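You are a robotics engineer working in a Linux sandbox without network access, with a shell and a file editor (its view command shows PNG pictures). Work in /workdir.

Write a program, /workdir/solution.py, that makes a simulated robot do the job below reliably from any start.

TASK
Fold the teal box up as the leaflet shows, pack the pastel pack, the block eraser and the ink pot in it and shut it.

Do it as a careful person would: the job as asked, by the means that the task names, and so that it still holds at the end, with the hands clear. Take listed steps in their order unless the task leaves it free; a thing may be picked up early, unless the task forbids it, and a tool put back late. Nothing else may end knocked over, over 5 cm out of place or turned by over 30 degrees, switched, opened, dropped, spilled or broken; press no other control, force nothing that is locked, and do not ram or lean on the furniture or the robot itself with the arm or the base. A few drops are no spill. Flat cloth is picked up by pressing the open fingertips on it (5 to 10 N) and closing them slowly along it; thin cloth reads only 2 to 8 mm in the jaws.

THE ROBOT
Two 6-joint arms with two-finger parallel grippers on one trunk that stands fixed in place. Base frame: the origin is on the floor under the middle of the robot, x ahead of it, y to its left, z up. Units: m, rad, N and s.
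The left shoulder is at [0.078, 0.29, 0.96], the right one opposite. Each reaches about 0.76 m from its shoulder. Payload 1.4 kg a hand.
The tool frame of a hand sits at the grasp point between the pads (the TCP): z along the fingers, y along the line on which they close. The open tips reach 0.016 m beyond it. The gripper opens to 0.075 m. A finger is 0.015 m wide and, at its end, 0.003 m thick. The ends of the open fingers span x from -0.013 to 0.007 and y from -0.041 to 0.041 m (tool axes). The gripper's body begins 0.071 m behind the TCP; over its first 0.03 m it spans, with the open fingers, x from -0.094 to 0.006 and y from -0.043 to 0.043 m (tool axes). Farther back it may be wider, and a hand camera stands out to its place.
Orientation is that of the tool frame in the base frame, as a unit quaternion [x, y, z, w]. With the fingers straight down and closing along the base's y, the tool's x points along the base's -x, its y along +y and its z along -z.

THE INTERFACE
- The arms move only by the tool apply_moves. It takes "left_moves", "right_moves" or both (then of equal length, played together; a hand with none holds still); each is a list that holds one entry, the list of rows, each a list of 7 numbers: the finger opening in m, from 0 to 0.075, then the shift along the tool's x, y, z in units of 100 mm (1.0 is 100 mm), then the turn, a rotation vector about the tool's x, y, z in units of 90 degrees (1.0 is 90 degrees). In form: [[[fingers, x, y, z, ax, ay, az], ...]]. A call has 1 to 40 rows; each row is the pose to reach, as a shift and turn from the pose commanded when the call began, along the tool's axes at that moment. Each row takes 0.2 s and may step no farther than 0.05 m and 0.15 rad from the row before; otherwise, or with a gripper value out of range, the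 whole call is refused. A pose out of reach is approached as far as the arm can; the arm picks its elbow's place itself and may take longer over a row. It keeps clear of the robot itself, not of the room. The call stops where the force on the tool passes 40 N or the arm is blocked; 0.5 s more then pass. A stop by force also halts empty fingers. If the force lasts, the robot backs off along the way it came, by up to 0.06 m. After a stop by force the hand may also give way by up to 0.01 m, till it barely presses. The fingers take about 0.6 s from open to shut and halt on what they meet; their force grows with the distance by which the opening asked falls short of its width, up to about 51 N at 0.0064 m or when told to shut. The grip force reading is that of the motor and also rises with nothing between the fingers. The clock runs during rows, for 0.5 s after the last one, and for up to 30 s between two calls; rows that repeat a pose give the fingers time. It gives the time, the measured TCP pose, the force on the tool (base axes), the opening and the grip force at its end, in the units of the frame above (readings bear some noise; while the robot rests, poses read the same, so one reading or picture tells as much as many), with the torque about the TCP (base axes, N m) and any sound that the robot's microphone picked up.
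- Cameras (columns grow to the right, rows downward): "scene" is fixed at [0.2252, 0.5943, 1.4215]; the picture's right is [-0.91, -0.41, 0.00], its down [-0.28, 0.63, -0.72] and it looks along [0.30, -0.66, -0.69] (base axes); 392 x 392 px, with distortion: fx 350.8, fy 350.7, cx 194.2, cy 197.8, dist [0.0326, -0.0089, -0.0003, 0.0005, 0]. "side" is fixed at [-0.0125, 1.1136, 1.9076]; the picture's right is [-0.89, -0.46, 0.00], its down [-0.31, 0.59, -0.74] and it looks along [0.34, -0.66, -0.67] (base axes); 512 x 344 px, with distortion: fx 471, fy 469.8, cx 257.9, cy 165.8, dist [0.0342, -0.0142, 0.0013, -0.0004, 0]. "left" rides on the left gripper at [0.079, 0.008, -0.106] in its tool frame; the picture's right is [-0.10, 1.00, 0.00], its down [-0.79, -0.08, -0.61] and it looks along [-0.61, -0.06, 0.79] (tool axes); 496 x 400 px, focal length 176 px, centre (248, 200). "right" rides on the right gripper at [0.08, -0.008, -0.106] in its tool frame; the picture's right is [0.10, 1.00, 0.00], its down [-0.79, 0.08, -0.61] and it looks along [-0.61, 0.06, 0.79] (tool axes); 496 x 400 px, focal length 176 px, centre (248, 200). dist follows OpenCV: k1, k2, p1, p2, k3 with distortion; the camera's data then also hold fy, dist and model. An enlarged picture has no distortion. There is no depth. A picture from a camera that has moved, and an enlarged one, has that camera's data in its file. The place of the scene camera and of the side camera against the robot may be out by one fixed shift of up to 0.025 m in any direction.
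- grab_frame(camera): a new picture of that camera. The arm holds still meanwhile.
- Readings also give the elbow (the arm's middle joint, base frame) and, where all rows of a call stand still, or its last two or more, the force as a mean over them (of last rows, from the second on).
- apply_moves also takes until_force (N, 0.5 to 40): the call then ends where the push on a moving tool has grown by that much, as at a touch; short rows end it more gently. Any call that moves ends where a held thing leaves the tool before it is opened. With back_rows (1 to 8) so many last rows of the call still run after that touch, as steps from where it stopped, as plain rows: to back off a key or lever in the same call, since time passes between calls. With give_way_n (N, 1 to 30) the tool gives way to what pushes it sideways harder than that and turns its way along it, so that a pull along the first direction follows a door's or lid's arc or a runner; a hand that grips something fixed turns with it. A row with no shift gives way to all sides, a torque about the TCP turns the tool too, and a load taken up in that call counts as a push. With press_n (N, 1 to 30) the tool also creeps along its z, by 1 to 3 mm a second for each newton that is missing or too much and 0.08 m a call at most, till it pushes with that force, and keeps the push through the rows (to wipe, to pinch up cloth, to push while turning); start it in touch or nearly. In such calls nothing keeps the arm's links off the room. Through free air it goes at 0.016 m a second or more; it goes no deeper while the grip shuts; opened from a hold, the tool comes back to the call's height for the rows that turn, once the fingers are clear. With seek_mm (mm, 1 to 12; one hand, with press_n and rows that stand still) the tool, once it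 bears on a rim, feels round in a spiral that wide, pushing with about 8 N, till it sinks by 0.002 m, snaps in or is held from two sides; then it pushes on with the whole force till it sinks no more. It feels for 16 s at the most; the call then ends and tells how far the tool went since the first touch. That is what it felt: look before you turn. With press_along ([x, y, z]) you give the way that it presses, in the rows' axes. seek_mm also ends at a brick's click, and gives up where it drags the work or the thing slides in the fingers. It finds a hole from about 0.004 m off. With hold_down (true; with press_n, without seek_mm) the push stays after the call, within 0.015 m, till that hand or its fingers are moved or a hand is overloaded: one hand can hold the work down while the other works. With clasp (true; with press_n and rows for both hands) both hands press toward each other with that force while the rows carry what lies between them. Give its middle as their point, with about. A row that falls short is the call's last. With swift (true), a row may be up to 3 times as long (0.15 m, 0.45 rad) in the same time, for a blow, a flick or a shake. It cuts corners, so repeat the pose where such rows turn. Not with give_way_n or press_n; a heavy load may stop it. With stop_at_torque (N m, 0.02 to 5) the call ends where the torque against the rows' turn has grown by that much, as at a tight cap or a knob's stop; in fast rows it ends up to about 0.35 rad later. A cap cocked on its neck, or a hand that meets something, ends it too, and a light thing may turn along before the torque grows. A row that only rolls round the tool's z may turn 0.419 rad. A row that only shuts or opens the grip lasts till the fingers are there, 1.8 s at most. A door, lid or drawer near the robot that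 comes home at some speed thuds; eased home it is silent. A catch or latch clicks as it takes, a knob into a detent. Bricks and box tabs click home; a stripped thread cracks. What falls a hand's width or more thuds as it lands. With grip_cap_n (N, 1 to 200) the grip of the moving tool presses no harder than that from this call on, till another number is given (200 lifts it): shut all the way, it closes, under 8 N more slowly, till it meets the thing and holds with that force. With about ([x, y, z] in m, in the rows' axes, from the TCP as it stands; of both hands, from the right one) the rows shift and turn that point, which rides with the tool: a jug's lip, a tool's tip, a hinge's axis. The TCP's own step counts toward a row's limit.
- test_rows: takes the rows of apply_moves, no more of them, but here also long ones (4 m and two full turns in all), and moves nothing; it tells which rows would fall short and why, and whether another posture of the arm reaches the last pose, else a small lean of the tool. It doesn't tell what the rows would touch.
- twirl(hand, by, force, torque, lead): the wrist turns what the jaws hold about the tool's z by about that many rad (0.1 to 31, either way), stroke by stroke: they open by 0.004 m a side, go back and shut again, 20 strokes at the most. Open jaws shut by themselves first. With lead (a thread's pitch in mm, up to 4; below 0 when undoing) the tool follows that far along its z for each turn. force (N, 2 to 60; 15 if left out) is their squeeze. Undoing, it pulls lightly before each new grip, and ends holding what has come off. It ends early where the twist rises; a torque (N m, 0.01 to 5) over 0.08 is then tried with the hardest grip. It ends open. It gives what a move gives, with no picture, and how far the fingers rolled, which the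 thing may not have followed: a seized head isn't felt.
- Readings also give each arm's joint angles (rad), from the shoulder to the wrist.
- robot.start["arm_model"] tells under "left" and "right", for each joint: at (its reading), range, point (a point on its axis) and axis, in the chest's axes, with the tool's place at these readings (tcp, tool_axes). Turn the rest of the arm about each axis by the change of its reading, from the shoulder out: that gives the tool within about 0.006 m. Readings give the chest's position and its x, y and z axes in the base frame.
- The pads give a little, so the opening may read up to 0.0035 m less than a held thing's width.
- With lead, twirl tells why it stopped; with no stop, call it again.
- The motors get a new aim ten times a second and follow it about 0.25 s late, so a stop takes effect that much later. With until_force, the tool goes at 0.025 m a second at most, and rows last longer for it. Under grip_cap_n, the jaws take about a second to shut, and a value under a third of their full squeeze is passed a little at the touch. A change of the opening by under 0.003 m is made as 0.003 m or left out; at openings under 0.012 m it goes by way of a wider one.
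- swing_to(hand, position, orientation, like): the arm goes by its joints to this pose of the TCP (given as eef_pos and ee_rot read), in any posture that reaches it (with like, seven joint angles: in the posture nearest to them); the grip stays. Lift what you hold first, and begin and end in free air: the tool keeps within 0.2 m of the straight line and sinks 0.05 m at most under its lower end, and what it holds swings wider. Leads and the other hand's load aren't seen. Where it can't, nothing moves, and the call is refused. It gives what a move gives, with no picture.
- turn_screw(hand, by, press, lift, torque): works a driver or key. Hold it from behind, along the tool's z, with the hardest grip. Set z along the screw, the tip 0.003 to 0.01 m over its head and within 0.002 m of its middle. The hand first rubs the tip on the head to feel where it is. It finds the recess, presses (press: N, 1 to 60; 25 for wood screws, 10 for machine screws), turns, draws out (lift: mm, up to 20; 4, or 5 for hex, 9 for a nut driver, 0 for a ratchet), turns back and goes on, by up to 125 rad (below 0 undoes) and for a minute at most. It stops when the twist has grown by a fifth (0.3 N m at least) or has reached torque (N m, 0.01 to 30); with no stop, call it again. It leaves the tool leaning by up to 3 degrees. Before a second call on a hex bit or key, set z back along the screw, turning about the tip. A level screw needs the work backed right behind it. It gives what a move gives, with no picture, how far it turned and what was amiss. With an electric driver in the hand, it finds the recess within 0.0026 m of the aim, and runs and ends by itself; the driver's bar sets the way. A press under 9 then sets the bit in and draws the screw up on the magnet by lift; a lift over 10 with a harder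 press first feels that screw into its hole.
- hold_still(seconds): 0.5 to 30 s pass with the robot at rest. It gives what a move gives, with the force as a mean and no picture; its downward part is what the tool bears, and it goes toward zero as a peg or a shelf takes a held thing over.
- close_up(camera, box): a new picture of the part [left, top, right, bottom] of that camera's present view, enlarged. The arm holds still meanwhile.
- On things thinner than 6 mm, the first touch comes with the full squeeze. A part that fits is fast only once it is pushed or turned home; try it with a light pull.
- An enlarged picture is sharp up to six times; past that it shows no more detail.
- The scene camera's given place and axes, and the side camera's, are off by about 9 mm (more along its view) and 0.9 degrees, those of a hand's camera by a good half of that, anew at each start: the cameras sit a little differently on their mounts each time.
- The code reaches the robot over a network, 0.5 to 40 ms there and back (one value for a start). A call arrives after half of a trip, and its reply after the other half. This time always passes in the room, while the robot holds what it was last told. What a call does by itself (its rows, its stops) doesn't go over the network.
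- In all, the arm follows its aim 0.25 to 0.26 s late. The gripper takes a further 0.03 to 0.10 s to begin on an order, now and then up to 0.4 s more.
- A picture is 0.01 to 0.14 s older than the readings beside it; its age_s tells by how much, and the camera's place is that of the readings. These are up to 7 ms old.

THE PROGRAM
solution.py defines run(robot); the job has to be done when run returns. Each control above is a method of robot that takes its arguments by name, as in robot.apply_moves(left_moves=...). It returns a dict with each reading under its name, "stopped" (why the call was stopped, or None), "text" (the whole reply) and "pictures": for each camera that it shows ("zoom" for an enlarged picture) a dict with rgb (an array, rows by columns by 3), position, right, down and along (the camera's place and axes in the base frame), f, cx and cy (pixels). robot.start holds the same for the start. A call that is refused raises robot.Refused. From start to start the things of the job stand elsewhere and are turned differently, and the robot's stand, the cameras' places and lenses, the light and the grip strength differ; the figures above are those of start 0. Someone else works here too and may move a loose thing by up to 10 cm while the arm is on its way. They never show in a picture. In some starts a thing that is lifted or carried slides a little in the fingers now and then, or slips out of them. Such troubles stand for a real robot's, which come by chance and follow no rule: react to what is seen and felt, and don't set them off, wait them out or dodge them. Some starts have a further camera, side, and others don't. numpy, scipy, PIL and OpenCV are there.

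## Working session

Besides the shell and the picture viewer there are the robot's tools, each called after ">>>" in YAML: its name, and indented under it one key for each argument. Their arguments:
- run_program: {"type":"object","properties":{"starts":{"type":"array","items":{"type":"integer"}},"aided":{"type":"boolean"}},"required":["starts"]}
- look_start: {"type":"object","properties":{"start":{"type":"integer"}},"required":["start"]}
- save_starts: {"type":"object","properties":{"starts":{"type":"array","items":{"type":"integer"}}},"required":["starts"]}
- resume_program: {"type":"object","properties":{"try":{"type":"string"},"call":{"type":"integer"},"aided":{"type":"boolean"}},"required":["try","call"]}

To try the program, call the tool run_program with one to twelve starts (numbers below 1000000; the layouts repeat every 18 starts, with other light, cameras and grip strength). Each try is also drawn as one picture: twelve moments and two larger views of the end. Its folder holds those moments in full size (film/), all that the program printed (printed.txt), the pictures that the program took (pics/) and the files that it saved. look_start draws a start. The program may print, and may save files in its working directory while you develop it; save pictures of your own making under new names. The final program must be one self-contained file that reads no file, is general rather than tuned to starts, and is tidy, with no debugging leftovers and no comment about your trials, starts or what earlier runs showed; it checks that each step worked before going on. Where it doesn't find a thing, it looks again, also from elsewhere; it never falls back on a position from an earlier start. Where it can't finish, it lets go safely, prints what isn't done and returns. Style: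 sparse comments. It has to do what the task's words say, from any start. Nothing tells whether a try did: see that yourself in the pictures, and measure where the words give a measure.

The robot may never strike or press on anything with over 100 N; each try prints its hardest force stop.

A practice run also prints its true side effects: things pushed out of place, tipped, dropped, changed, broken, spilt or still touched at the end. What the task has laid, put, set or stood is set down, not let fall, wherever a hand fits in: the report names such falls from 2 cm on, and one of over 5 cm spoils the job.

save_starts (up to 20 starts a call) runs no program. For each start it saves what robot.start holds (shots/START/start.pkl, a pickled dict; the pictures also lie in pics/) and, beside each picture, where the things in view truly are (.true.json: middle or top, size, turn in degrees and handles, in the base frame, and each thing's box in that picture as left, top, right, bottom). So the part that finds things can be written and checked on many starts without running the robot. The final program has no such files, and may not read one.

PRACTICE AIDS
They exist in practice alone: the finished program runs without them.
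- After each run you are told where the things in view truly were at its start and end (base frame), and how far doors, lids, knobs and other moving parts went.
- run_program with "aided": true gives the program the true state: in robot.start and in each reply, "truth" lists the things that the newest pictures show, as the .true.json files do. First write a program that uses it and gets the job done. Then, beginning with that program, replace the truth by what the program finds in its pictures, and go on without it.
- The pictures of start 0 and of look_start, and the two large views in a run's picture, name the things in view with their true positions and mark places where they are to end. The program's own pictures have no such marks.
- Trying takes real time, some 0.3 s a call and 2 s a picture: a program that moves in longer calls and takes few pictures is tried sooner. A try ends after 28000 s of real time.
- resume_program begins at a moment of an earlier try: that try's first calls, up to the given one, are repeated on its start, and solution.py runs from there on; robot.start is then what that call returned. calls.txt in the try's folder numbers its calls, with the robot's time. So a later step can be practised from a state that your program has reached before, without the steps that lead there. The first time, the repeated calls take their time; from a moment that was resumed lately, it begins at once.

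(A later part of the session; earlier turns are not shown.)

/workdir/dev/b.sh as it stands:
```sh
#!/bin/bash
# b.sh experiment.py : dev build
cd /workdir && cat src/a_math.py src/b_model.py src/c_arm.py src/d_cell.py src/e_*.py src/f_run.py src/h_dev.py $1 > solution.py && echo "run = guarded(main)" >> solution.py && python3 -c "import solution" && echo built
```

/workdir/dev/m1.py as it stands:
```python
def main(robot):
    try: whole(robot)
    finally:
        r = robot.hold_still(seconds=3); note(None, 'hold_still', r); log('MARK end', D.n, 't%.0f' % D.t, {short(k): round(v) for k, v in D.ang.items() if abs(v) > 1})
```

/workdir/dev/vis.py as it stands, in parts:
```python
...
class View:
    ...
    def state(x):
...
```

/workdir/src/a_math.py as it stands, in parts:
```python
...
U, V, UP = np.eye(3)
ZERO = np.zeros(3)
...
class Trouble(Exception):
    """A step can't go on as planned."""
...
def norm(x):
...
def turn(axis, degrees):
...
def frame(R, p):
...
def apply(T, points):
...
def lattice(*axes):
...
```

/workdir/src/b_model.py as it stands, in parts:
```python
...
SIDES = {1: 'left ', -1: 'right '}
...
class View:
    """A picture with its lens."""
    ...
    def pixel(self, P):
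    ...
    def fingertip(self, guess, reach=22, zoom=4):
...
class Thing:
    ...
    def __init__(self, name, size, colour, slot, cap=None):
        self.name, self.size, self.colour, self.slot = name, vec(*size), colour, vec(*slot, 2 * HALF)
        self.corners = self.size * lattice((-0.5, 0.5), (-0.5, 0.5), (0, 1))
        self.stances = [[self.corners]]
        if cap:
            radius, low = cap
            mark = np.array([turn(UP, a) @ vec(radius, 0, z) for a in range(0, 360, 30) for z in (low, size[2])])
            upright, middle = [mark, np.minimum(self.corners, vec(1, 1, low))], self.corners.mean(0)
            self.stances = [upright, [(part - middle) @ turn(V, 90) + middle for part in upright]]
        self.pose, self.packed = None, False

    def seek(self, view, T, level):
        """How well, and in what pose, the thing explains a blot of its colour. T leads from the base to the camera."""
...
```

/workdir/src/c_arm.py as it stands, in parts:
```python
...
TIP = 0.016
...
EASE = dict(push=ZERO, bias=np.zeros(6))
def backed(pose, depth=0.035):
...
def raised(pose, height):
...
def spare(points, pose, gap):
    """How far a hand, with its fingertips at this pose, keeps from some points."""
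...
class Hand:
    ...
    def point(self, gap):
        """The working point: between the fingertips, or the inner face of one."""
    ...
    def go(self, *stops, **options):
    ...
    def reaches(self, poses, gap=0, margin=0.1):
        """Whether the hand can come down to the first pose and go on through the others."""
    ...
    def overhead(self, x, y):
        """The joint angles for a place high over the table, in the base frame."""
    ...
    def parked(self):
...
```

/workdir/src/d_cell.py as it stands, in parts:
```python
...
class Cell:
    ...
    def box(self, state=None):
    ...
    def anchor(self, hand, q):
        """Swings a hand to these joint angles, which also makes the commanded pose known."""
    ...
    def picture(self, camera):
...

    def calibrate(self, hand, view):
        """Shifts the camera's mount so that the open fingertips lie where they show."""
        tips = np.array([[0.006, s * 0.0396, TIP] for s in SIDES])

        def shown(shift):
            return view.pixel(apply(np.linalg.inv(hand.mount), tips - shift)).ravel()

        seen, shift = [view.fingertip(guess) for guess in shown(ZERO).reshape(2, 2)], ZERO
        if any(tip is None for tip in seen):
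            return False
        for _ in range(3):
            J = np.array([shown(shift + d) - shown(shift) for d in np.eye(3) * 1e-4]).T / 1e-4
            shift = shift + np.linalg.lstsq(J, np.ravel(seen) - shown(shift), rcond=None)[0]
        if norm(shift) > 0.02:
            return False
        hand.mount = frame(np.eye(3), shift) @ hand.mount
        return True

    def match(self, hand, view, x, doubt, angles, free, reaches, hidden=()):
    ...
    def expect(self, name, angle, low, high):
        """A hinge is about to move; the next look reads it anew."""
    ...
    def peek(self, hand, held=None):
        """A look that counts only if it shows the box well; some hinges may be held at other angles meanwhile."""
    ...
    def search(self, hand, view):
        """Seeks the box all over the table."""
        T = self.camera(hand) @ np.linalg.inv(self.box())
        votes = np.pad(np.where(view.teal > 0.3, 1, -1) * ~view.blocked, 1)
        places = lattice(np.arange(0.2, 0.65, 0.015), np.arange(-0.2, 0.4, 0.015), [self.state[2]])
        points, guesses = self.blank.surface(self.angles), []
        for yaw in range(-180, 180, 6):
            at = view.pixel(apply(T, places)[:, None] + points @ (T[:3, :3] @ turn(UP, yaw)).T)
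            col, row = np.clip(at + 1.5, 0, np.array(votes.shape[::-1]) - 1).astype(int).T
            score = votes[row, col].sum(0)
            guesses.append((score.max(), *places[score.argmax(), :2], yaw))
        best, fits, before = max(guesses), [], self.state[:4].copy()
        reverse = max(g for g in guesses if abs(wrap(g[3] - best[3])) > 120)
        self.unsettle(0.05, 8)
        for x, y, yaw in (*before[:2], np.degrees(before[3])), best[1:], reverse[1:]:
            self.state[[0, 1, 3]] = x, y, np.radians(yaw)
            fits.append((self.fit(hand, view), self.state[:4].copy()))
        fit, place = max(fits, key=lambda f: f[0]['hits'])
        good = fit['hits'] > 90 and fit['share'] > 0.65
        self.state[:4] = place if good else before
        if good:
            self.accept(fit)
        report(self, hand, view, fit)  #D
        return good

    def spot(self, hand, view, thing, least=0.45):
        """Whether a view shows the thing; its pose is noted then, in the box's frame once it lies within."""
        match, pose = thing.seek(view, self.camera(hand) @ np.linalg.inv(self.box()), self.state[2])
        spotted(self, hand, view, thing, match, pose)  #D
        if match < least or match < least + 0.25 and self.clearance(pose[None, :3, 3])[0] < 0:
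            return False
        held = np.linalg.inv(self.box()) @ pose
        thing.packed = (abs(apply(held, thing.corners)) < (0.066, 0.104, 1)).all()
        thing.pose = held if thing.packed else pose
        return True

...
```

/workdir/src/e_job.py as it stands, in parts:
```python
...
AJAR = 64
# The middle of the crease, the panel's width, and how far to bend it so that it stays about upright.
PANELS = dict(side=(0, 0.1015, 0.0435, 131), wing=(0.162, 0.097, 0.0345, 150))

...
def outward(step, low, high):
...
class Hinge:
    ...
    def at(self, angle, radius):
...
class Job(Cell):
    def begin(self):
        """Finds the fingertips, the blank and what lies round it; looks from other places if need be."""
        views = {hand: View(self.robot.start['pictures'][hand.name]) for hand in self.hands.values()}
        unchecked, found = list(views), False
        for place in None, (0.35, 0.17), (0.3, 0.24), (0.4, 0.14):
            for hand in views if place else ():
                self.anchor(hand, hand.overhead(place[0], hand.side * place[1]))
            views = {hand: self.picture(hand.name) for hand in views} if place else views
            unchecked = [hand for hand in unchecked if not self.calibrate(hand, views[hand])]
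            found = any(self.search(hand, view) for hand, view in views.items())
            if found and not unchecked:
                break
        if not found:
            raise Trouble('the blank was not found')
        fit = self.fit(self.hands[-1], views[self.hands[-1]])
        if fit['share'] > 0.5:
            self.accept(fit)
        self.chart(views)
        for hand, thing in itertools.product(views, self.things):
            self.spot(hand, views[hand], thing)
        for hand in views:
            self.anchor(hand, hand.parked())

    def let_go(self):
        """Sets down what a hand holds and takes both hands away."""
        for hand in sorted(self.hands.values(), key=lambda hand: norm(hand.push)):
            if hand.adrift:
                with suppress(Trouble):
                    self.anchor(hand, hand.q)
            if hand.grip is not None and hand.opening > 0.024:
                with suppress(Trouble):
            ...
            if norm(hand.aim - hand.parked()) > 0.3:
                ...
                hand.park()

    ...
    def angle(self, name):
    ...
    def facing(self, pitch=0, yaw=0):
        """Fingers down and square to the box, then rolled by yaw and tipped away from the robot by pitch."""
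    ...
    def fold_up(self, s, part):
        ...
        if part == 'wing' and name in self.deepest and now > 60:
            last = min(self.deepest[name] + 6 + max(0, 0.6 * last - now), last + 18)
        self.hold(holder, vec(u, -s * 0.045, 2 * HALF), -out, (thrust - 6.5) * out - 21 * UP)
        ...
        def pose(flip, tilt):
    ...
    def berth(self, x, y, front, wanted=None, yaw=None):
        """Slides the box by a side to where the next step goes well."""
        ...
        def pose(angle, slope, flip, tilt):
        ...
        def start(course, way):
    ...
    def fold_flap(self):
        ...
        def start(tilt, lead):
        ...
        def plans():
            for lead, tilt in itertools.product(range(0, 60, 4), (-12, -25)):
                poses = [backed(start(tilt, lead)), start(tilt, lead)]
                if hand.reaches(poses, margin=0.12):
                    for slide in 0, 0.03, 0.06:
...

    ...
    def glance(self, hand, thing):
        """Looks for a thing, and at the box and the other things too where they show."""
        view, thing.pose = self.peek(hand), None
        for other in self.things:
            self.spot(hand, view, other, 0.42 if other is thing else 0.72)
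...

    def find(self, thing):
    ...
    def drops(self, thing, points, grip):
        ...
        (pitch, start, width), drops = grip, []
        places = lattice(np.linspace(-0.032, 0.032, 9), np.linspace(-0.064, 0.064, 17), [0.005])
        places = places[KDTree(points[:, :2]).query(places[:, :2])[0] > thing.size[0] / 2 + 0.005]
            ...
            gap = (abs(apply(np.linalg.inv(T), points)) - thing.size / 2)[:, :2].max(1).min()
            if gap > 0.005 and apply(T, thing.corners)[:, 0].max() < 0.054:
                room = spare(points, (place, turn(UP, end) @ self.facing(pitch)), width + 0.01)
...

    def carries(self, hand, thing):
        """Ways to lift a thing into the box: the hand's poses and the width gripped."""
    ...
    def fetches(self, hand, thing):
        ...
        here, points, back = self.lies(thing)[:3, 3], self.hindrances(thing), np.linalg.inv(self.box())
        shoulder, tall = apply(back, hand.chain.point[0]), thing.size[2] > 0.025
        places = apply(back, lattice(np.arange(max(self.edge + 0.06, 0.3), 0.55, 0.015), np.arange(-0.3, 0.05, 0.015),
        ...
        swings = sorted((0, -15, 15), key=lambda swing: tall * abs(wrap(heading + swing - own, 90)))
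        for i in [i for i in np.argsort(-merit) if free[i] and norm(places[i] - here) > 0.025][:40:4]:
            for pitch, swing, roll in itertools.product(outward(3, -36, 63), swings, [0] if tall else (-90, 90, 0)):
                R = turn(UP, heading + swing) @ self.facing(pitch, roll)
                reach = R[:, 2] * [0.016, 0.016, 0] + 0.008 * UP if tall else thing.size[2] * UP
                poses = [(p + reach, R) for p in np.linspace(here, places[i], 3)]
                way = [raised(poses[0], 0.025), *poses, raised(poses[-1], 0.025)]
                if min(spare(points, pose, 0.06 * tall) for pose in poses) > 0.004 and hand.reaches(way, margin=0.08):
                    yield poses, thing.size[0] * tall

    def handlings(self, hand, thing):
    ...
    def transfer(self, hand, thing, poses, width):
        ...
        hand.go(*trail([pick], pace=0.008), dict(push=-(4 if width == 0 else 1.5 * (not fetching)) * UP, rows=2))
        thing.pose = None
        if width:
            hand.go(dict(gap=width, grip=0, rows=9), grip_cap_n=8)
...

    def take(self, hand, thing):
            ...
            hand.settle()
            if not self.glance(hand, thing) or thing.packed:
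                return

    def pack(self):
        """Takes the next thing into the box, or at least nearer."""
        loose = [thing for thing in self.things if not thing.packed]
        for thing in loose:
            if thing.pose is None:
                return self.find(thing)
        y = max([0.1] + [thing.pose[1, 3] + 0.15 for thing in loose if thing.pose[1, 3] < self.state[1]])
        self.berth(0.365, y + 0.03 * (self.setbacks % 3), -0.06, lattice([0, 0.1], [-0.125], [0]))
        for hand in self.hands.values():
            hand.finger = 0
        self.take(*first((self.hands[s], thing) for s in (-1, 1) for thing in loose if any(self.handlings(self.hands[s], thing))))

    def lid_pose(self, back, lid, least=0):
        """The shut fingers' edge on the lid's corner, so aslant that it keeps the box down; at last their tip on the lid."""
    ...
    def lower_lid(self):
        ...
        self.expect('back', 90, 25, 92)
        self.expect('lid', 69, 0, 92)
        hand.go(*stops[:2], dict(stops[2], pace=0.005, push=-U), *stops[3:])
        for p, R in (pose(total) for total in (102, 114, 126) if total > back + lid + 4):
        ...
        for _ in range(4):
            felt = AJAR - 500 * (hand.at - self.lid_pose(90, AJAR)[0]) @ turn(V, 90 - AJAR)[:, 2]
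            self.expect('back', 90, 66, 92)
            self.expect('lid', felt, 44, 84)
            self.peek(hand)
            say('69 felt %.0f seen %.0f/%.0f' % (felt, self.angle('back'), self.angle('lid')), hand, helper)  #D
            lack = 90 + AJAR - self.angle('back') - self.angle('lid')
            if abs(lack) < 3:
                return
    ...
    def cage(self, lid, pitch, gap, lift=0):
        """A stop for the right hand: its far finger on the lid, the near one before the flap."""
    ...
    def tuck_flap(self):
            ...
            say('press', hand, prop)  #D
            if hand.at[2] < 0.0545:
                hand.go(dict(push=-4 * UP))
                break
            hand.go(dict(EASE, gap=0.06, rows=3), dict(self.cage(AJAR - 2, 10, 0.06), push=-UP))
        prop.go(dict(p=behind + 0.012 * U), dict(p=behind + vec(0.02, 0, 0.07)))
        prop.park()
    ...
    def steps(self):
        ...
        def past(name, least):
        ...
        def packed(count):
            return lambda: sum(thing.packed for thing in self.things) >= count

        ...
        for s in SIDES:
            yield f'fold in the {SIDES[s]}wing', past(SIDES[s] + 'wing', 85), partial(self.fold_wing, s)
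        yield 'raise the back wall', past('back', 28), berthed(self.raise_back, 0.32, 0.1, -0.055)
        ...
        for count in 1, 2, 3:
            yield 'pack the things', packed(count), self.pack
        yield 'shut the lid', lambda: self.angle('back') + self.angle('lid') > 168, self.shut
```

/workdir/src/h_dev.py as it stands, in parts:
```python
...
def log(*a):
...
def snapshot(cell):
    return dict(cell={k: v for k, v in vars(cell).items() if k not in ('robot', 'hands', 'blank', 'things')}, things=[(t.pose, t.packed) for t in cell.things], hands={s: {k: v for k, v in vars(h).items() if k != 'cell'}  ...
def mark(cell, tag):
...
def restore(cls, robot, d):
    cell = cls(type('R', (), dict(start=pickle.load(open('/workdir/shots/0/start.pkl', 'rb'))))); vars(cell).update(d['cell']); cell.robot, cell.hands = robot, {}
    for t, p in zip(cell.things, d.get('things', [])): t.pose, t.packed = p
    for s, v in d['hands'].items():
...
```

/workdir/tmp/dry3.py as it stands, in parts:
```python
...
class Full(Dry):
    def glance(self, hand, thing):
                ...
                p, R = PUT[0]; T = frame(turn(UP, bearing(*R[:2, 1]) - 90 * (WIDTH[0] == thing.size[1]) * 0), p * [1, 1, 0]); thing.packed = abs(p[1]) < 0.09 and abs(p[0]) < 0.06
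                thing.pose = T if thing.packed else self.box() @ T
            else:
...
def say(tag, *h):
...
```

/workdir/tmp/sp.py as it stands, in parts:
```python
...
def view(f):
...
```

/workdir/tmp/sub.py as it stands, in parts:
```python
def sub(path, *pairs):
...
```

```bash
cd /workdir/tmp && cat > ed70.py <<'EOF'
from sub import sub
J, C, M = '../src/e_job.py', '../src/d_cell.py', '../src/b_model.py'
sub(C, '''    def calibrate(self, hand, view):
        """Shifts the camera's mount so that the open fingertips lie where they show."""
        tips = np.array([[0.006, s * 0.0396, TIP] for s in SIDES])

        def shown(shift):
            return view.pixel(apply(np.linalg.inv(hand.mount), tips - shift)).ravel()

        seen, shift = [view.fingertip(guess) for guess in shown(ZERO).reshape(2, 2)], ZERO
        if any(tip is None for tip in seen):
            return False
        for _ in range(3):
            J = np.array([shown(shift + d) - shown(shift) for d in np.eye(3) * 1e-4]).T / 1e-4
            shift = shift + np.linalg.lstsq(J, np.ravel(seen) - shown(shift), rcond=None)[0]
        if norm(shift) > 0.02:
            return False
        hand.mount = frame(np.eye(3), shift) @ hand.mount
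        return True
''', '''    def calibrate(self, hand):
        """Shifts the camera's mount so that the open fingertips lie where they show, against several backgrounds."""
        tips, views = np.array([[0.006, s * 0.0396, TIP] for s in SIDES]), []
        for x, y in (0.3, 0.16), (0.36, 0.1), (0.3, 0.05), (0.38, 0.03), (0.33, 0):
            self.anchor(hand, hand.overhead(x, hand.side * y))
            views.append(self.picture(hand.name))
        self.anchor(hand, hand.parked())

        def shown(shift):
            return views[0].pixel(apply(np.linalg.inv(hand.mount), tips - shift)).ravel()

        def sighted(guess):
            found = (view.fingertip(guess) for view in views)
            return np.median([tip for tip in found if tip is not None] or [guess], 0)

        goal, shift = np.ravel([sighted(guess) for guess in shown(ZERO).reshape(2, 2)]), ZERO
        log('tips', *(' '.join('-' if t is None else '%.1f,%.1f' % tuple(t - g) for t in (v.fingertip(g) for v in views)) + ' |' for g in shown(ZERO).reshape(2, 2)))  #D
        for _ in range(3):
            J = np.array([shown(shift + d) - shown(shift) for d in np.eye(3) * 1e-4]).T / 1e-4
            shift = shift + np.linalg.lstsq(J, goal - shown(shift), rcond=None)[0]
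        hand.mount = frame(np.eye(3), shift) @ hand.mount
''',
'''        fit, place = max(fits, key=lambda f: f[0]['hits'])
''', '''        # The folded tray looks much the same from either end.
        odds = 0.15 * (self.angles.get('front', 0) > 60)
        fit, place = max(fits, key=lambda f: f[0]['hits'] * (1 + odds * np.cos(f[1][3] - before[3])))
''',
'''        thing.pose = held if thing.packed else pose
''', '''        thing.pose, thing.stowed = held if thing.packed else pose, thing.packed and thing.fits(held, 0.005)
''')
sub(M, '''        self.pose, self.packed = None, False

''', '''        self.forget()

    def forget(self):
        self.pose, self.packed, self.stowed = None, False, False

    def fits(self, pose, slack=0):
        """Whether, lying so in the box, it leaves room for the flap, the wings and the back wall."""
        u, v, _ = apply(pose, self.corners).T
        return max(-0.044 - u.min(), (u.max() - 0.054) / 3, abs(v).max() - 0.086) < slack

''')
sub(J, '''        views = {hand: View(self.robot.start['pictures'][hand.name]) for hand in self.hands.values()}
        unchecked, found = list(views), False
        for place in None, (0.35, 0.17), (0.3, 0.24), (0.4, 0.14):
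            for hand in views if place else ():
                self.anchor(hand, hand.overhead(place[0], hand.side * place[1]))
            views = {hand: self.picture(hand.name) for hand in views} if place else views
            unchecked = [hand for hand in unchecked if not self.calibrate(hand, views[hand])]
            found = any(self.search(hand, view) for hand, view in views.items())
            if found and not unchecked:
                break
        if not found:
            raise Trouble('the blank was not found')
''', '''        self.anchor(self.hands[-1], self.hands[-1].parked())
        for hand in self.hands.values():
            self.calibrate(hand)
        for x, y in (0.3, 0.15), (0.35, 0.17), (0.3, 0.24), (0.4, 0.14):
            for hand in self.hands.values():
                self.anchor(hand, hand.overhead(x, hand.side * y))
            views = {hand: self.picture(hand.name) for hand in self.hands.values()}
            if any(self.search(hand, view) for hand, view in views.items()):
                break
        else:
            raise Trouble('the blank was not found')
''',
'''        for hand in sorted(self.hands.values(), key=lambda hand: norm(hand.push)):
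            if hand.adrift:
                with suppress(Trouble):
                    self.anchor(hand, hand.q)
            if hand.grip''', '''        hands = sorted(self.hands.values(), key=lambda hand: norm(hand.push))
        for hand in hands:
            with suppress(Trouble):
                if hand.adrift:
                    self.anchor(hand, hand.q)
                elif norm(hand.at - hand.goal[0]) > 0.015:
                    hand.go(dict(EASE, q=hand.q))
        for hand in hands:
            if hand.grip''',
'''wing=(0.162, 0.097, 0.0345, 150)''', '''wing=(0.162, 0.097, 0.0345, 155)''',
'''past(SIDES[s] + 'wing', 85)''', '''past(SIDES[s] + 'wing', 87.5)''',
'''            last = min(self.deepest[name] + 6 + max(0, 0.6 * last - now), last + 18)''',
'''            last = min(self.deepest[name] + 3 + max(0, 90 - now), last + 13)''',
'''            for lead, tilt in itertools.product(range(0, 60, 4), (-12, -25)):
                poses = [backed(start(tilt, lead)), start(tilt, lead)]
                if hand.reaches(poses, margin=0.12):''', '''            for margin, lead, tilt in itertools.product((0.25, 0.12), range(0, 56, 4), (-12, -25)):
                poses = [backed(start(tilt, lead)), start(tilt, lead)]
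                if hand.reaches(poses, margin=margin):''',
'''        view, thing.pose = self.peek(hand), None
''', '''        view = self.peek(hand)
        thing.forget()
''',
'''            if gap > 0.005 and apply(T, thing.corners)[:, 0].max() < 0.054:''', '''            if gap > 0.005 and thing.fits(T):''',
'''        places = lattice(np.linspace(-0.032, 0.032, 9),''', '''        places = lattice(np.linspace(-0.025, 0.039, 9),''',
'''        for i in [i for i in np.argsort(-merit) if free[i] and norm(places[i] - here) > 0.025][:40:4]:
            for pitch, swing, roll in itertools.product(outward(3, -36, 63), swings, [0] if tall else (-90, 90, 0)):
                R = turn(UP, heading + swing) @ self.facing(pitch, roll)
                reach = R[:, 2] * [0.016, 0.016, 0] + 0.008 * UP if tall else thing.size[2] * UP
                poses = [(p + reach, R) for p in np.linspace(here, places[i], 3)]
                way = [raised(poses[0], 0.025), *poses, raised(poses[-1], 0.025)]
                if min(spare(points, pose, 0.06 * tall) for pose in poses) > 0.004 and hand.reaches(way, margin=0.08):
                    yield poses, thing.size[0] * tall
''', '''        ends = [places[i] for i in np.argsort(-merit) if free[i] and norm(places[i] - here) > 0.025][:40:4]
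        holds = [(0.016, 0.008, thing.size[0]), (0.006, 0.016, thing.size[0])] * tall + [(0, thing.size[2], 0)]
        for (depth, height, width), end, pitch, swing in itertools.product(holds, ends, outward(3, -36, 63), swings):
            for roll in [0] if width else (-90, 90, 0):
                R = turn(UP, heading + swing) @ self.facing(pitch, roll)
                poses = [(p + R[:, 2] * [depth, depth, 0] + height * UP, R) for p in np.linspace(here, end, 3)]
                way = [raised(poses[0], 0.025), *poses, raised(poses[-1], 0.025)]
                if min(spare(points, pose, 2 * width) for pose in poses) > 0.004 and hand.reaches(way, margin=0.08):
                    yield poses, width
''',
'''shoulder, tall = apply(back, hand.chain.point[0]), thing.size[2] > 0.025''', '''shoulder, tall = apply(back, hand.chain.point[0]), int(thing.size[2] > 0.025)''',
'''        thing.pose = None
        if width:''', '''        thing.forget()
        if width:''',
'''            if not self.glance(hand, thing) or thing.packed:''', '''            if not self.glance(hand, thing) or thing.stowed:''',
'''        """Takes the next thing into the box, or at least nearer."""
        loose = [thing for thing in self.things if not thing.packed]
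        for thing in loose:
            if thing.pose is None:
                return self.find(thing)
        y = max([0.1] + [thing.pose[1, 3] + 0.15 for thing in loose if thing.pose[1, 3] < self.state[1]])
        self.berth(0.365, y + 0.03 * (self.setbacks % 3), -0.06, lattice([0, 0.1], [-0.125], [0]))
        for hand in self.hands.values():
            hand.finger = 0
''', '''        """Takes the next thing to a good place in the box, or at least nearer."""
        loose = [thing for thing in self.things if not thing.stowed]
        for hand in self.hands.values():
            hand.finger = 0
        for thing in loose:
            if thing.pose is None:
                return self.find(thing)
            if thing.packed and (self.attempt > 5 or not any(self.carries(self.hands[-1], thing))):
                thing.stowed = True
                return
        beside = [thing.pose[1, 3] for thing in loose if not thing.packed and thing.pose[1, 3] < self.state[1]]
        y = max(beside + [-0.05]) + 0.15 + 0.03 * (self.setbacks % 3)
        self.berth(0.365, y, -0.06, lattice([0, 0.1], [-0.125], [0]))
''',
'''sum(thing.packed for thing in self.things) >= count''', '''sum(thing.stowed for thing in self.things) >= count''',
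'''            felt = AJAR - 500 * (hand.at - self.lid_pose(90, AJAR)[0]) @ turn(V, 90 - AJAR)[:, 2]
            self.expect('back', 90, 66, 92)
            self.expect('lid', felt, 44, 84)
            self.peek(hand)
            say('69 felt %.0f seen %.0f/%.0f' % (felt, self.angle('back'), self.angle('lid')), hand, helper)  #D
            lack = 90 + AJAR - self.angle('back') - self.angle('lid')
''', '''            lack = 500 * (hand.at - self.lid_pose(90, AJAR)[0]) @ turn(V, 90 - AJAR)[:, 2]
            say('69 felt %.0f' % (AJAR - lack), hand, helper)  #D
''',
'''        self.expect('lid', 69, 0, 92)
''', '''        self.expect('lid', AJAR, 0, 98)
''',
'''            if hand.at[2] < 0.0545:
                hand.go(dict(push=-4 * UP))
                break
            hand.go(dict(EASE, gap=0.06, rows=3), dict(self.cage(AJAR - 2, 10, 0.06), push=-UP))
''', '''            if hand.at[2] < 0.063:
                hand.go(dict(push=-4 * UP))
                break
            hand.go(dict(EASE, gap=0.06, rows=3), dict(self.cage(AJAR - 2, 10, 0.06), push=-UP))
''')
sub('../src/h_dev.py', "things=[(t.pose, t.packed) for t in cell.things]", "things=[(t.pose, t.packed, t.stowed) for t in cell.things]", "t.pose, t.packed = p", "t.pose, t.packed, t.stowed = (*p, p[1])[:3]")
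sub('dry3.py', "thing.pose = T if thing.packed else self.box() @ T", "thing.pose = T if thing.packed else self.box() @ T; thing.stowed = thing.packed")
EOF
python3 ed70.py && cd .. && dev/b.sh dev/m1.py && for r in 059 063 064; do grep -h -E "^[0-9]+ press r@[-0-9]{2,4},-[3-6]" runs/${r}_start*/log.txt | grep -v -E "@-[56][0-9],-[67]" | cut -c1-130; done
```

```text
built
490 press r@-36,-53,50 e-2,-3,0 f0,0,-2 g26 l@69,-39,28 e-3,1,0 f0,0,0 g0 | lid 90 flap 90
474 press r@-34,-47,52 e0,3,2 f0,-1,-1 g27 l@70,-39,29 e-1,1,1 f0,0,-1 g0 | lid 91 flap 89
467 press r@-34,-48,50 e0,2,1 f0,0,-1 g26 l@71,-39,29 e-1,1,1 f0,0,-1 g0 | lid 92 flap 87
433 press r@-35,-54,50 e-2,-4,0 f0,1,-2 g27 l@71,-40,30 e0,0,2 f0,0,-1 g0 | lid 91 flap 88
582 press r@-36,-52,50 e-3,-2,1 f1,1,-2 g26 l@70,-39,28 e-2,1,0 f0,0,0 g0 | lid 91 flap 89
442 press r@-35,-50,51 e-1,0,1 f0,0,-1 g26 l@71,-39,26 e0,1,-2 f-1,0,0 g0 | lid 92 flap 87
459 press r@-34,-52,50 e0,-2,1 f0,1,-2 g26 l@72,-41,27 e0,-1,-1 f0,1,0 g0 | lid 92 flap 87
439 press r@-33,-52,49 e0,-2,-1 f0,0,-1 g28 l@65,-42,30 e-6,-2,2 f1,0,-1 g0 | 
471 press r@-34,-55,49 e-1,-5,0 f0,1,-2 g25 l@59,-38,26 e-12,2,-2 f1,0,0 g0 | 
503 press r@-32,-54,50 e2,-4,0 f0,1,-2 g28 l@65,-40,26 e-6,0,-2 f0,1,0 g0 | 
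538 press r@-30,-54,51 e4,-4,1 f0,1,-2 g28 l@64,-40,25 e-8,0,-3 f0,1,0 g0 | 
570 press r@-32,-54,50 e2,-5,1 f0,1,-2 g28 l@72,-43,30 e1,-3,2 f0,1,0 g0 | 
602 press r@-32,-54,51 e2,-4,1 f0,1,-2 g28 l@66,-42,27 e-6,-2,-1 f0,1,0 g0 | 
635 press r@-32,-54,51 e2,-4,1 f0,1,-2 g28 l@71,-44,31 e0,-4,3 f0,1,0 g0 | 
666 press r@-34,-55,51 e0,-5,1 f1,1,-3 g28 l@72,-44,30 e0,-4,2 f0,1,0 g0 | 
490 press r@-33,-55,49 e0,-5,0 f0,1,-2 g26 l@72,-40,27 e0,0,-1 f0,0,0 g0 | lid 91 flap 88
473 press r@-34,-51,50 e0,-1,1 f0,0,-2 g26 l@71,-40,27 e0,0,-1 f0,0,0 g0 | lid 93 flap 87
449 press r@-31,-54,50 e2,-4,1 f0,0,-2 g27 l@75,-40,30 e4,0,2 f0,0,0 g0 | lid 92 flap 87
477 press r@-33,-52,51 e1,-2,2 f0,1,-3 g26 l@71,-40,27 e-1,0,-1 f0,0,0 g0 | lid 92 flap 88
437 press r@-18,-46,74 e16,4,24 f2,5,-12 g27 l@70,-37,28 e-1,3,0 f0,-1,0 g0 | 
438 press r@-19,-46,73 e15,4,23 f2,5,-15 g27 l@70,-37,28 e-1,3,0 f0,-1,0 g0 | 
439 press r@-20,-47,72 e14,3,22 f3,5,-18 g27 l@70,-37,28 e-1,3,0 f0,-1,0 g0 | 
482 press r@-35,-51,57 e-1,-1,8 f1,1,-5 g25 l@75,-37,28 e4,3,0 f0,-1,0 g0 | lid 85 flap 39
483 press r@-35,-51,56 e-2,-1,6 f1,1,-7 g25 l@75,-37,29 e4,3,1 f0,-1,0 g0 | flap 33
484 press r@-36,-51,54 e-2,-1,4 f1,1,-10 g26 l@75,-37,29 e4,3,1 f0,-1,0 g0 | lid 86 flap 28
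522 press r@-34,-59,47 e-1,-9,-2 f1,1,-1 g27 l@64,-36,25 e-7,4,-3 f1,-1,0 g0 | box 0.331 0.082 6 t0 RBE 84 back 35 lid 78 flap 120
453 press r@-32,-52,51 e2,-2,2 f0,1,-2 g26 l@72,-39,29 e0,1,1 f0,0,0 g0 | lid 92 flap 87
435 press r@-33,-51,49 e1,-1,0 f0,0,-1 g27 l@70,-40,25 e-2,0,-3 f0,1,1 g0 | back 87 lid 92 flap 87
536 press r@-35,-52,49 e-2,-3,0 f0,0,-2 g28 l@70,-39,27 e-1,1,-1 f0,0,0 g0 | back 90 lid 89 flap 91
478 press r@-31,-50,52 e3,0,2 f0,0,-1 g28 l@72,-40,27 e1,0,-1 f-1,0,0 g0 | lid 90 flap 90
488 press r@-33,-52,51 e1,-2,1 f0,0,-1 g26 l@70,-39,29 e-2,1,1 f0,0,0 g0 | lid 92 flap 87
522 press r@-33,-52,60 e1,-2,10 f1,3,-6 g27 l@72,-39,27 e1,1,-1 f-1,0,0 g0 | back 86 lid 87 flap 90
529 press r@-28,-55,59 e6,-5,10 f1,3,-7 g28 l@63,-43,30 e-9,-3,2 f1,1,-1 g0 | 
536 press r@-36,-58,56 e-2,-8,6 f1,3,-6 g26 l@62,-44,29 e-10,-4,1 f1,1,0 g0 | 
476 press r@-36,-53,50 e-2,-3,1 f1,1,-2 g27 l@71,-38,28 e0,2,0 f0,-1,0 g0 | lid 91 flap 88
467 press r@-35,-50,50 e-2,0,0 f0,0,-1 g27 l@71,-39,28 e-1,1,0 f0,0,0 g0 | lid 90 flap 89
478 press r@-36,-55,49 e-2,-5,0 f0,1,-2 g26 l@71,-40,30 e-1,0,2 f0,0,-1 g0 | lid 90 flap 90
461 press r@-34,-51,58 e0,-1,9 f1,2,-6 g28 l@71,-39,27 e0,1,-1 f0,0,0 g0 | back 88 lid 86 flap 92
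468 press r@-32,-57,57 e2,-7,8 f1,3,-6 g28 l@56,-42,28 e-15,-2,0 f2,0,0 g0 | lid 87
475 press r@-34,-54,54 e0,-5,5 f0,2,-4 g28 l@57,-43,28 e-15,-3,0 f2,1,0 g0 | box 0.303 0.134 -13 t0
468 press r@-32,-53,59 e2,-3,10 f1,3,-7 g26 l@71,-39,28 e0,1,0 f0,0,0 g0 | back 86 lid 87 flap 90
475 press r@-38,-59,47 e-4,-9,-3 f0,1,-2 g28 l@63,-43,31 e-8,-3,3 f1,0,-1 g0 | box 0.343 0.095 -3 t0 lid 95 flap 84
```

```bash
cd /workdir/tmp && (timeout 550 python3 dry3.py "range(9)" > o1.txt 2>&1 & timeout 550 python3 dry3.py "range(9,18)" > o2.txt 2>&1; wait); cat o1.txt o2.txt | sed -E 's/ +pack the things/ /; s/ack the things//; s/(pastel|block|ink) //g' | cut -c1-170
```

```text
== 0 edge 0.245
    99/38 berth 365,100 0.0 gain 0.056; 6; 15; pack 6 45 54/0 90/0 -1,-48
    99/66 12; eraser 6 28 -233/12 60/12 15,32
    90/31 pot 3 32 7/33 7/33 54,-204; 8; pot 6 32 7/16 0/16 -25,56
== 1 edge 0.285
    99/53 berth 365,100 0.0 gain 0.128; pack 3 0 -90/0 -90/0 145,-280; 15; pack 6 45 90/0 90/0 -1,-48
    99/86 7; eraser 6 28 21/12 15/12 23,24
    90/35 pot 3 32 -1/36 -1/36 79,-265; 7; pot 6 32 89/16 0/16 -25,56
== 2 edge 0.235
    99/24 berth 365,100 0.0 gain 0.056; 15; pack 6 45 31/0 90/0 -1,-48
    99/99 16; eraser 6 50 35/20 75/20 23,24
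    98/39 9; pot 6 32 14/16 0/16 -17,56
== 3 edge 0.235
    99/42 berth 365,100 0.0 gain 0.057; 11; pack 6 45 43/32 90/32 -1,-48
    99/99 12; eraser 6 28 3/12 60/12 15,32
    90/41 8; pot 6 32 68/16 0/16 -25,56
== 4 edge 0.320
    99/55 berth 385,120 0.0 gain 0.221; 6; 7; pack 6 45 -22/0 90/0 -9,-48
    99/99 6; pot 6 32 26/32 -255/32 -17,56
    99/60 eraser 3 0 -232/39 -232/39 25,-225; 5; eraser 6 28 -232/20 75/20 31,24
== 5 edge 0.300
    99/42 berth 365,140 0.0 gain 0.192; 13; 5; pack 6 45 39/0 -15/0 -1,-40
    99/99 16; eraser 6 28 54/20 75/20 23,24
    79/23 pot 3 32 26/45 26/45 59,-258; 10; pot 6 32 26/20 0/20 -25,32
== 6 edge 0.190
    99/52 berth 365,100 0.0 gain 0.045; 6; 15; pack 6 45 87/0 90/0 -1,-48
    99/81 7; eraser 6 28 -1/12 15/12 23,24
    91/31 7; pot 6 32 43/16 0/16 -25,56
== 7 edge 0.195
    99/6 berth 365,100 0.0 gain 0.056; 14; pack 6 45 15/4 90/4 -1,-48
    99/94 7; eraser 6 28 55/12 15/12 23,24
    90/46 7; pot 6 32 56/16 0/16 -25,56
== 8 edge 0.195
    99/12 berth 365,100 0.0 gain 0.056; pack 3 0 -48/0 -48/0 -20,-160; 15; pack 6 45 -48/0 90/0 -1,-48
    99/99 12; eraser 6 28 14/12 60/12 15,32
    90/26 8; pot 6 32 65/16 0/16 -25,56
== 9 edge 0.220
    99/50 berth 365,100 0.0 gain 0.045; 6; 15; pack 6 45 -245/0 90/0 -1,-48
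    99/91 7; eraser 6 28 52/12 15/12 23,24
    90/41 7; pot 6 32 42/16 0/16 -25,56
== 10 edge 0.290
    99/42 berth 365,100 0.0 gain 0.143; 6; 15; pack 6 45 -3/0 90/0 -1,-48
    99/85 7; eraser 6 28 -47/12 15/12 23,24
    99/99 8; pot 6 32 36/20 90/20 -9,64
== 11 edge 0.205
    99/35 berth 365,100 0.0 gain 0.056; 15; pack 6 45 20/0 90/0 -1,-48
    99/2 eraser 3 0 31/3 31/3 25,-175; 7; eraser 6 28 31/12 15/12 23,24
    90/28 7; pot 6 32 27/16 0/16 -25,56
== 12 edge 0.160
   the front wall 16/2 (-1, 8) 62.0 0.09; -12
    99/6 berth 365,100 0.0 gain 0.045; 14; pack 6 45 -13/4 90/4 -1,-48
    99/86 7; eraser 6 28 -262/12 15/12 23,24
    90/37 7; pot 6 32 6/16 0/16 -25,56
== 13 edge 0.200
    99/33 berth 365,120 0.0 gain 0.094; 13; 15; pack 6 45 68/8 90/8 -1,-48
    99/62 6; eraser 6 28 67/28 15/28 23,24
    89/83 8; pot 6 32 10/20 90/20 -9,64
== 14 edge 0.235
    99/50 berth 365,160 0.0 gain 0.056; 13; 14; pack 6 45 -257/12 90/12 -1,-48
    99/99 8; eraser 6 28 76/24 75/24 31,24
    92/99 5; pot 6 32 28/28 -255/28 -17,48
== 15 edge 0.190
    99/38 berth 365,100 0.0 gain 0.056; 15; pack 6 45 14/0 90/0 -1,-48
    99/91 7; eraser 6 28 31/12 15/12 23,24
    99/99 8; pot 6 32 70/20 90/20 -9,64
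== 16 edge 0.185
    99/13 berth 365,100 0.0 gain 0.061; pack 3 0 -59/0 -59/0 -65,-160; 15; pack 6 45 -59/0 90/0 -1,-48
    99/73 7; eraser 6 28 -31/12 15/12 23,24
    99/99 8; pot 6 32 8/20 90/20 -9,64
== 17 edge 0.180
    99/15 berth 365,100 0.0 gain 0.056; 15; pack 6 45 9/0 90/0 -1,-48
    99/76 7; eraser 6 28 1/12 15/12 23,24
    90/26 7; pot 6 32 53/16 0/16 -25,56
```

>>> run_program:
  starts: [33,37,38,39,40,41,42,44,45,48,49,52]
  aided: true

```text
start 33: the program ran to its end; ended at 1020 s after 495 calls; force stops 0; side effects: none; picture: runs/066_start33/film.png
truly, at the start (base frame, m): teal box middle [0.399, 0.13, 0.741], turned -80.0 degrees; pastel pack middle [0.305, -0.082, 0.748], turned -77.0 degrees; teal box inside top [0.401, 0.13, 0.743], turned -80.0 degrees; block eraser middle [0.453, -0.114, 0.748], turned 121.0 degrees; ink pot middle [0.527, -0.081, 0.755], turned 158.0 degrees; teal box left side middle [0.377, 0.251, 0.741], turned to 0.0 degrees (shut 90.0, open 0.0); teal box left front ear middle [0.29, 0.235, 0.741], turned to -0.0 degrees (shut 90.0, open 0.0); teal box front wall middle [0.315, 0.114, 0.741], turned to -0.0 degrees (shut 90.0, open 0.0); teal box wall top middle [0.29, 0.11, 0.741], turned to -0.0 degrees (shut 90.0, open 0.0); teal box inner wall middle [0.266, 0.105, 0.741], turned to 0.0 degrees (shut 90.0, open 0.0); teal box left back ear middle [0.461, 0.266, 0.741], turned to 0.0 degrees (shut 90.0, open 0.0); teal box back wall middle [0.483, 0.145, 0.741], turned to -0.0 degrees (shut 90.0, open 0.0); teal box right side middle [0.421, 0.009, 0.741], turned to 0.0 degrees (shut 90.0, open 0.0); teal box right front ear middle [0.335, -0.007, 0.741], turned to -0.0 degrees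 (shut 90.0, open 0.0); folded red t-shirt middle [0.395, 0.42, 0.771], turned -89.0 degrees; teal box left lid wing middle [0.545, 0.271, 0.741], turned to 0.0 degrees (shut 90.0, open 0.0)
truly, at the end (base frame, m): teal box middle [0.367, 0.09, 0.741], turned -90.0 degrees; pastel pack middle [0.366, 0.039, 0.751], turned -1.0 degrees; teal box inside top [0.369, 0.09, 0.743], turned -90.0 degrees; folded red t-shirt middle [0.395, 0.42, 0.771], turned -89.0 degrees; folded red t-shirt middle [0.405, 0.424, 0.75], turned -91.0 degrees; teal box left lid wing middle [0.371, 0.187, 0.771], turned to 89.6 degrees (shut 90.0, open 0.0); teal box left side middle [0.367, 0.192, 0.763], turned to 89.1 degrees (shut 90.0, open 0.0); teal box left front ear middle [0.306, 0.165, 0.763], turned to 89.5 degrees (shut 90.0, open 0.0); teal box left back ear middle [0.428, 0.168, 0.763], turned to 89.3 degrees (shut 90.0, open 0.0); teal box wall top middle [0.306, 0.09, 0.785], turned to 84.0 degrees (shut 90.0, open 0.0); teal box lid flap middle [0.314, 0.09, 0.772], turned to 88.1 degrees (shut 90.0, open 0.0); teal box lid middle [0.374, 0.09, 0.787], turned to 91.0 degrees (shut 90.0, open 0.0); teal box inner wall middle [0.31, 0.09, 0.764], turned to 95.0 degrees (shut 90.0, open 0.0); teal box front wall middle [0.303, 0.09, 0.763], turned to 89.3 degrees (shut 90.0, open 0.0); painting t-shirt middle [0.467, 0.674, 0.766], its own corners (two of the hem, then the upper outer ends) [[0.485, 0.666, 0.741], [0.451, 0.725, 0.741], [0.429, 0.761, 0.745], [0.533, 0.601, 0.741]], the middle of its top edge [0.467, 0.789, 0.741], 24% lying open; teal box back wall middle [0.432, 0.09, 0.763], turned to 86.9 degrees (shut 90.0, open 0.0)
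truly, parts that move: teal box left side turns from 90 (shut) to 0 (open) degrees: 0 at the start, 0 to 135.2 on the way, 89.1 at the end; teal box left front ear turns from 90 (shut) to 0 (open) degrees: -0 at the start, -1.8 to 144.5 on the way, 89.5 at the end; teal box front wall turns from 90 (shut) to 0 (open) degrees: -0 at the start, -0 to 91.5 on the way, 89.3 at the end; teal box wall top turns from 90 (shut) to 0 (open) degrees: -0 at the start, -0 to 92.7 on the way, 84 at the end; teal box inner wall turns from 90 (shut) to 0 (open) degrees: 0 at the start, 0 to 111 on the way, 95 at the end; teal box left back ear turns from 90 (shut) to 0 (open) degrees: 0 at the start, -1.8 to 146.5 on the way, 89.3 at the end; teal box back wall turns from 90 (shut) to 0 (open) degrees: -0 at the start, -0.8 to 90.6 on the way, 86.9 at the end; teal box right side turns from 90 (shut) to 0 (open) degrees: 0 at the start, 0 to 136.1 on the way, 89 at the end
The box is folded, packed and shut.

start 37: the program ran to its end; ended at 1073 s after 512 calls; force stops 0; side effects: none; picture: runs/066_start37/film.png
truly, at the start (base frame, m): teal box middle [0.458, 0.07, 0.741], turned -98.0 degrees; pastel pack middle [0.592, -0.158, 0.748], turned 8.0 degrees; teal box inside top [0.459, 0.07, 0.743], turned -98.0 degrees; block eraser middle [0.444, -0.137, 0.748], turned -69.0 degrees; ink pot middle [0.689, -0.136, 0.755], turned -34.0 degrees; teal box right front ear middle [0.354, -0.04, 0.741], turned to -0.0 degrees (shut 90.0, open 0.0); teal box inner wall middle [0.324, 0.088, 0.741], turned to 0.0 degrees (shut 90.0, open 0.0); teal box wall top middle [0.348, 0.085, 0.741], turned to -0.0 degrees (shut 90.0, open 0.0); teal box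 right side middle [0.441, -0.052, 0.741], turned to 0.0 degrees (shut 90.0, open 0.0); teal box front wall middle [0.373, 0.081, 0.741], turned to -0.0 degrees (shut 90.0, open 0.0); teal box right back ear middle [0.526, -0.063, 0.741], turned to 0.0 degrees (shut 90.0, open 0.0); teal box left front ear middle [0.387, 0.204, 0.741], turned to -0.0 degrees (shut 90.0, open 0.0); teal box left side middle [0.474, 0.192, 0.741], turned to 0.0 degrees (shut 90.0, open 0.0); teal box right lid wing middle [0.61, -0.064, 0.741], turned to 0.0 degrees (shut 90.0, open 0.0); teal box back wall middle [0.543, 0.059, 0.741], turned to -0.0 degrees (shut 90.0, open 0.0); teal box left back ear middle [0.558, 0.181, 0.741], turned to 0.0 degrees (shut 90.0, open 0.0)
truly, at the end (base frame, m): teal box middle [0.36, 0.106, 0.741], turned -87.0 degrees; pastel pack middle [0.362, 0.053, 0.751], turned 3.0 degrees; teal box inside top [0.361, 0.106, 0.743], turned -87.0 degrees; block eraser middle [0.373, 0.13, 0.751], turned 2.0 degrees; ink pot middle [0.333, 0.128, 0.758], turned -88.0 degrees; teal box left lid wing middle [0.359, 0.203, 0.77], turned to 89.7 degrees (shut 90.0, open 0.0); teal box left side middle [0.355, 0.208, 0.763], turned to 89.5 degrees (shut 90.0, open 0.0); folded red t-shirt middle [0.495, 0.37, 0.771], turned -89.0 degrees; teal box left front ear middle [0.295, 0.178, 0.763], turned to 89.5 degrees (shut 90.0, open 0.0); folded red t-shirt middle [0.505, 0.374, 0.75], turned -91.0 degrees; teal box wall top middle [0.299, 0.103, 0.785], turned to 86.0 degrees (shut 90.0, open 0.0); teal box lid middle [0.367, 0.107, 0.786], turned to 91.4 degrees (shut 90.0, open 0.0); teal box lid flap middle [0.307, 0.104, 0.771], turned to 87.7 degrees (shut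 90.0, open 0.0); teal box inner wall middle [0.302, 0.103, 0.764], turned to 93.0 degrees (shut 90.0, open 0.0); teal box front wall middle [0.295, 0.103, 0.763], turned to 89.3 degrees (shut 90.0, open 0.0); teal box back wall middle [0.425, 0.109, 0.763], turned to 86.9 degrees (shut 90.0, open 0.0)
truly, parts that move: teal box right front ear turns from 90 (shut) to 0 (open) degrees: -0 at the start, -2.8 to 147.5 on the way, 89.5 at the end; teal box inner wall turns from 90 (shut) to 0 (open) degrees: 0 at the start, 0 to 110.9 on the way, 93 at the end; teal box wall top turns from 90 (shut) to 0 (open) degrees: -0 at the start, -0 to 96.5 on the way, 86 at the end; teal box right side turns from 90 (shut) to 0 (open) degrees: 0 at the start, 0 to 135.8 on the way, 89 at the end; teal box front wall turns from 90 (shut) to 0 (open) degrees: -0 at the start, -0 to 91.5 on the way, 89.3 at the end; teal box right back ear turns from 90 (shut) to 0 (open) degrees: 0 at the start, -2.8 to 146.8 on the way, 89.3 at the end; teal box left front ear turns from 90 (shut) to 0 (open) degrees: -0 at the start, -0 to 144.8 on the way, 89.5 at the end; teal box left side turns from 90 (shut) to 0 (open) degrees: 0 at the start, 0 to 133.7 on the way, 89.5 at the end
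The box is folded, packed and shut.

start 38: the program ran to its end; ended at 978 s after 481 calls; force stops 0; side effects: none; picture: runs/066_start38/film.png
truly, at the start (base frame, m): teal box middle [0.408, 0.099, 0.741], turned -61.0 degrees; pastel pack middle [0.295, -0.119, 0.748], turned -59.0 degrees; teal box inside top [0.41, 0.1, 0.743], turned -61.0 degrees; block eraser middle [0.523, -0.106, 0.748], turned -145.0 degrees; ink pot middle [0.588, -0.108, 0.755], turned -59.0 degrees; teal box left side middle [0.348, 0.206, 0.741], turned to 0.0 degrees (shut 90.0, open 0.0); teal box left front ear middle [0.271, 0.163, 0.741], turned to -0.0 degrees (shut 90.0, open 0.0); teal box left back ear middle [0.422, 0.248, 0.741], turned to 0.0 degrees (shut 90.0, open 0.0); teal box front wall middle [0.334, 0.057, 0.741], turned to -0.0 degrees (shut 90.0, open 0.0); teal box back wall middle [0.483, 0.141, 0.741], turned to -0.0 degrees (shut 90.0, open 0.0); teal box wall top middle [0.312, 0.045, 0.741], turned to -0.0 degrees (shut 90.0, open 0.0); teal box inner wall middle [0.291, 0.033, 0.741], turned to 0.0 degrees (shut 90.0, open 0.0); teal box left lid wing middle [0.5, 0.28, 0.741], turned to 0.0 degrees (shut 90.0, open 0.0); teal box lid middle [0.553, 0.181, 0.741], turned to -0.0 degrees (shut 90.0, open 0.0); folded red t-shirt middle [0.445, 0.42, 0.771], turned -89.0 degrees; teal box right side middle [0.469, -0.008, 0.741], turned to 0.0 degrees (shut 90.0, open 0.0)
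truly, at the end (base frame, m): teal box middle [0.368, 0.092, 0.741], turned -90.0 degrees; pastel pack middle [0.367, 0.044, 0.751], turned -1.0 degrees; teal box inside top [0.37, 0.092, 0.743], turned -90.0 degrees; block eraser middle [0.392, 0.127, 0.751], turned 164.0 degrees; ink pot middle [0.352, 0.148, 0.758], turned -90.0 degrees; folded red t-shirt middle [0.445, 0.42, 0.771], turned -89.0 degrees; folded red t-shirt middle [0.455, 0.425, 0.75], turned -91.0 degrees; teal box left lid wing middle [0.373, 0.189, 0.77], turned to 90.1 degrees (shut 90.0, open 0.0); teal box left side middle [0.369, 0.194, 0.763], turned to 89.2 degrees (shut 90.0, open 0.0); teal box left front ear middle [0.308, 0.167, 0.763], turned to 89.5 degrees (shut 90.0, open 0.0); teal box left back ear middle [0.429, 0.169, 0.763], turned to 89.3 degrees (shut 90.0, open 0.0); teal box wall top middle [0.307, 0.093, 0.785], turned to 88.3 degrees (shut 90.0, open 0.0); teal box lid flap middle [0.315, 0.092, 0.77], turned to 87.5 degrees (shut 90.0, open 0.0); teal box lid middle [0.375, 0.092, 0.786], turned to 91.7 degrees (shut 90.0, open 0.0); teal box front wall middle [0.304, 0.093, 0.763], turned to 89.3 degrees (shut 90.0, open 0.0); teal box inner wall middle [0.311, 0.093, 0.764], turned to 90.7 degrees (shut 90.0, open 0.0)
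truly, parts that move: teal box left side turns from 90 (shut) to 0 (open) degrees: 0 at the start, 0 to 135.3 on the way, 89.2 at the end; teal box left front ear turns from 90 (shut) to 0 (open) degrees: -0 at the start, -2 to 145.5 on the way, 89.5 at the end; teal box left back ear turns from 90 (shut) to 0 (open) degrees: 0 at the start, -2 to 147.7 on the way, 89.3 at the end; teal box front wall turns from 90 (shut) to 0 (open) degrees: -0 at the start, -0 to 91.5 on the way, 89.3 at the end; teal box back wall turns from 90 (shut) to 0 (open) degrees: -0 at the start, -0.8 to 90.6 on the way, 86.9 at the end; teal box wall top turns from 90 (shut) to 0 (open) degrees: -0 at the start, -0 to 95.3 on the way, 88.3 at the end; teal box inner wall turns from 90 (shut) to 0 (open) degrees: 0 at the start, 0 to 109.9 on the way, 90.7 at the end; teal box left lid wing turns from 90 (shut) to 0 (open) degrees: 0 at the start, 0 to 151.4 on the way, 90.1 at the end
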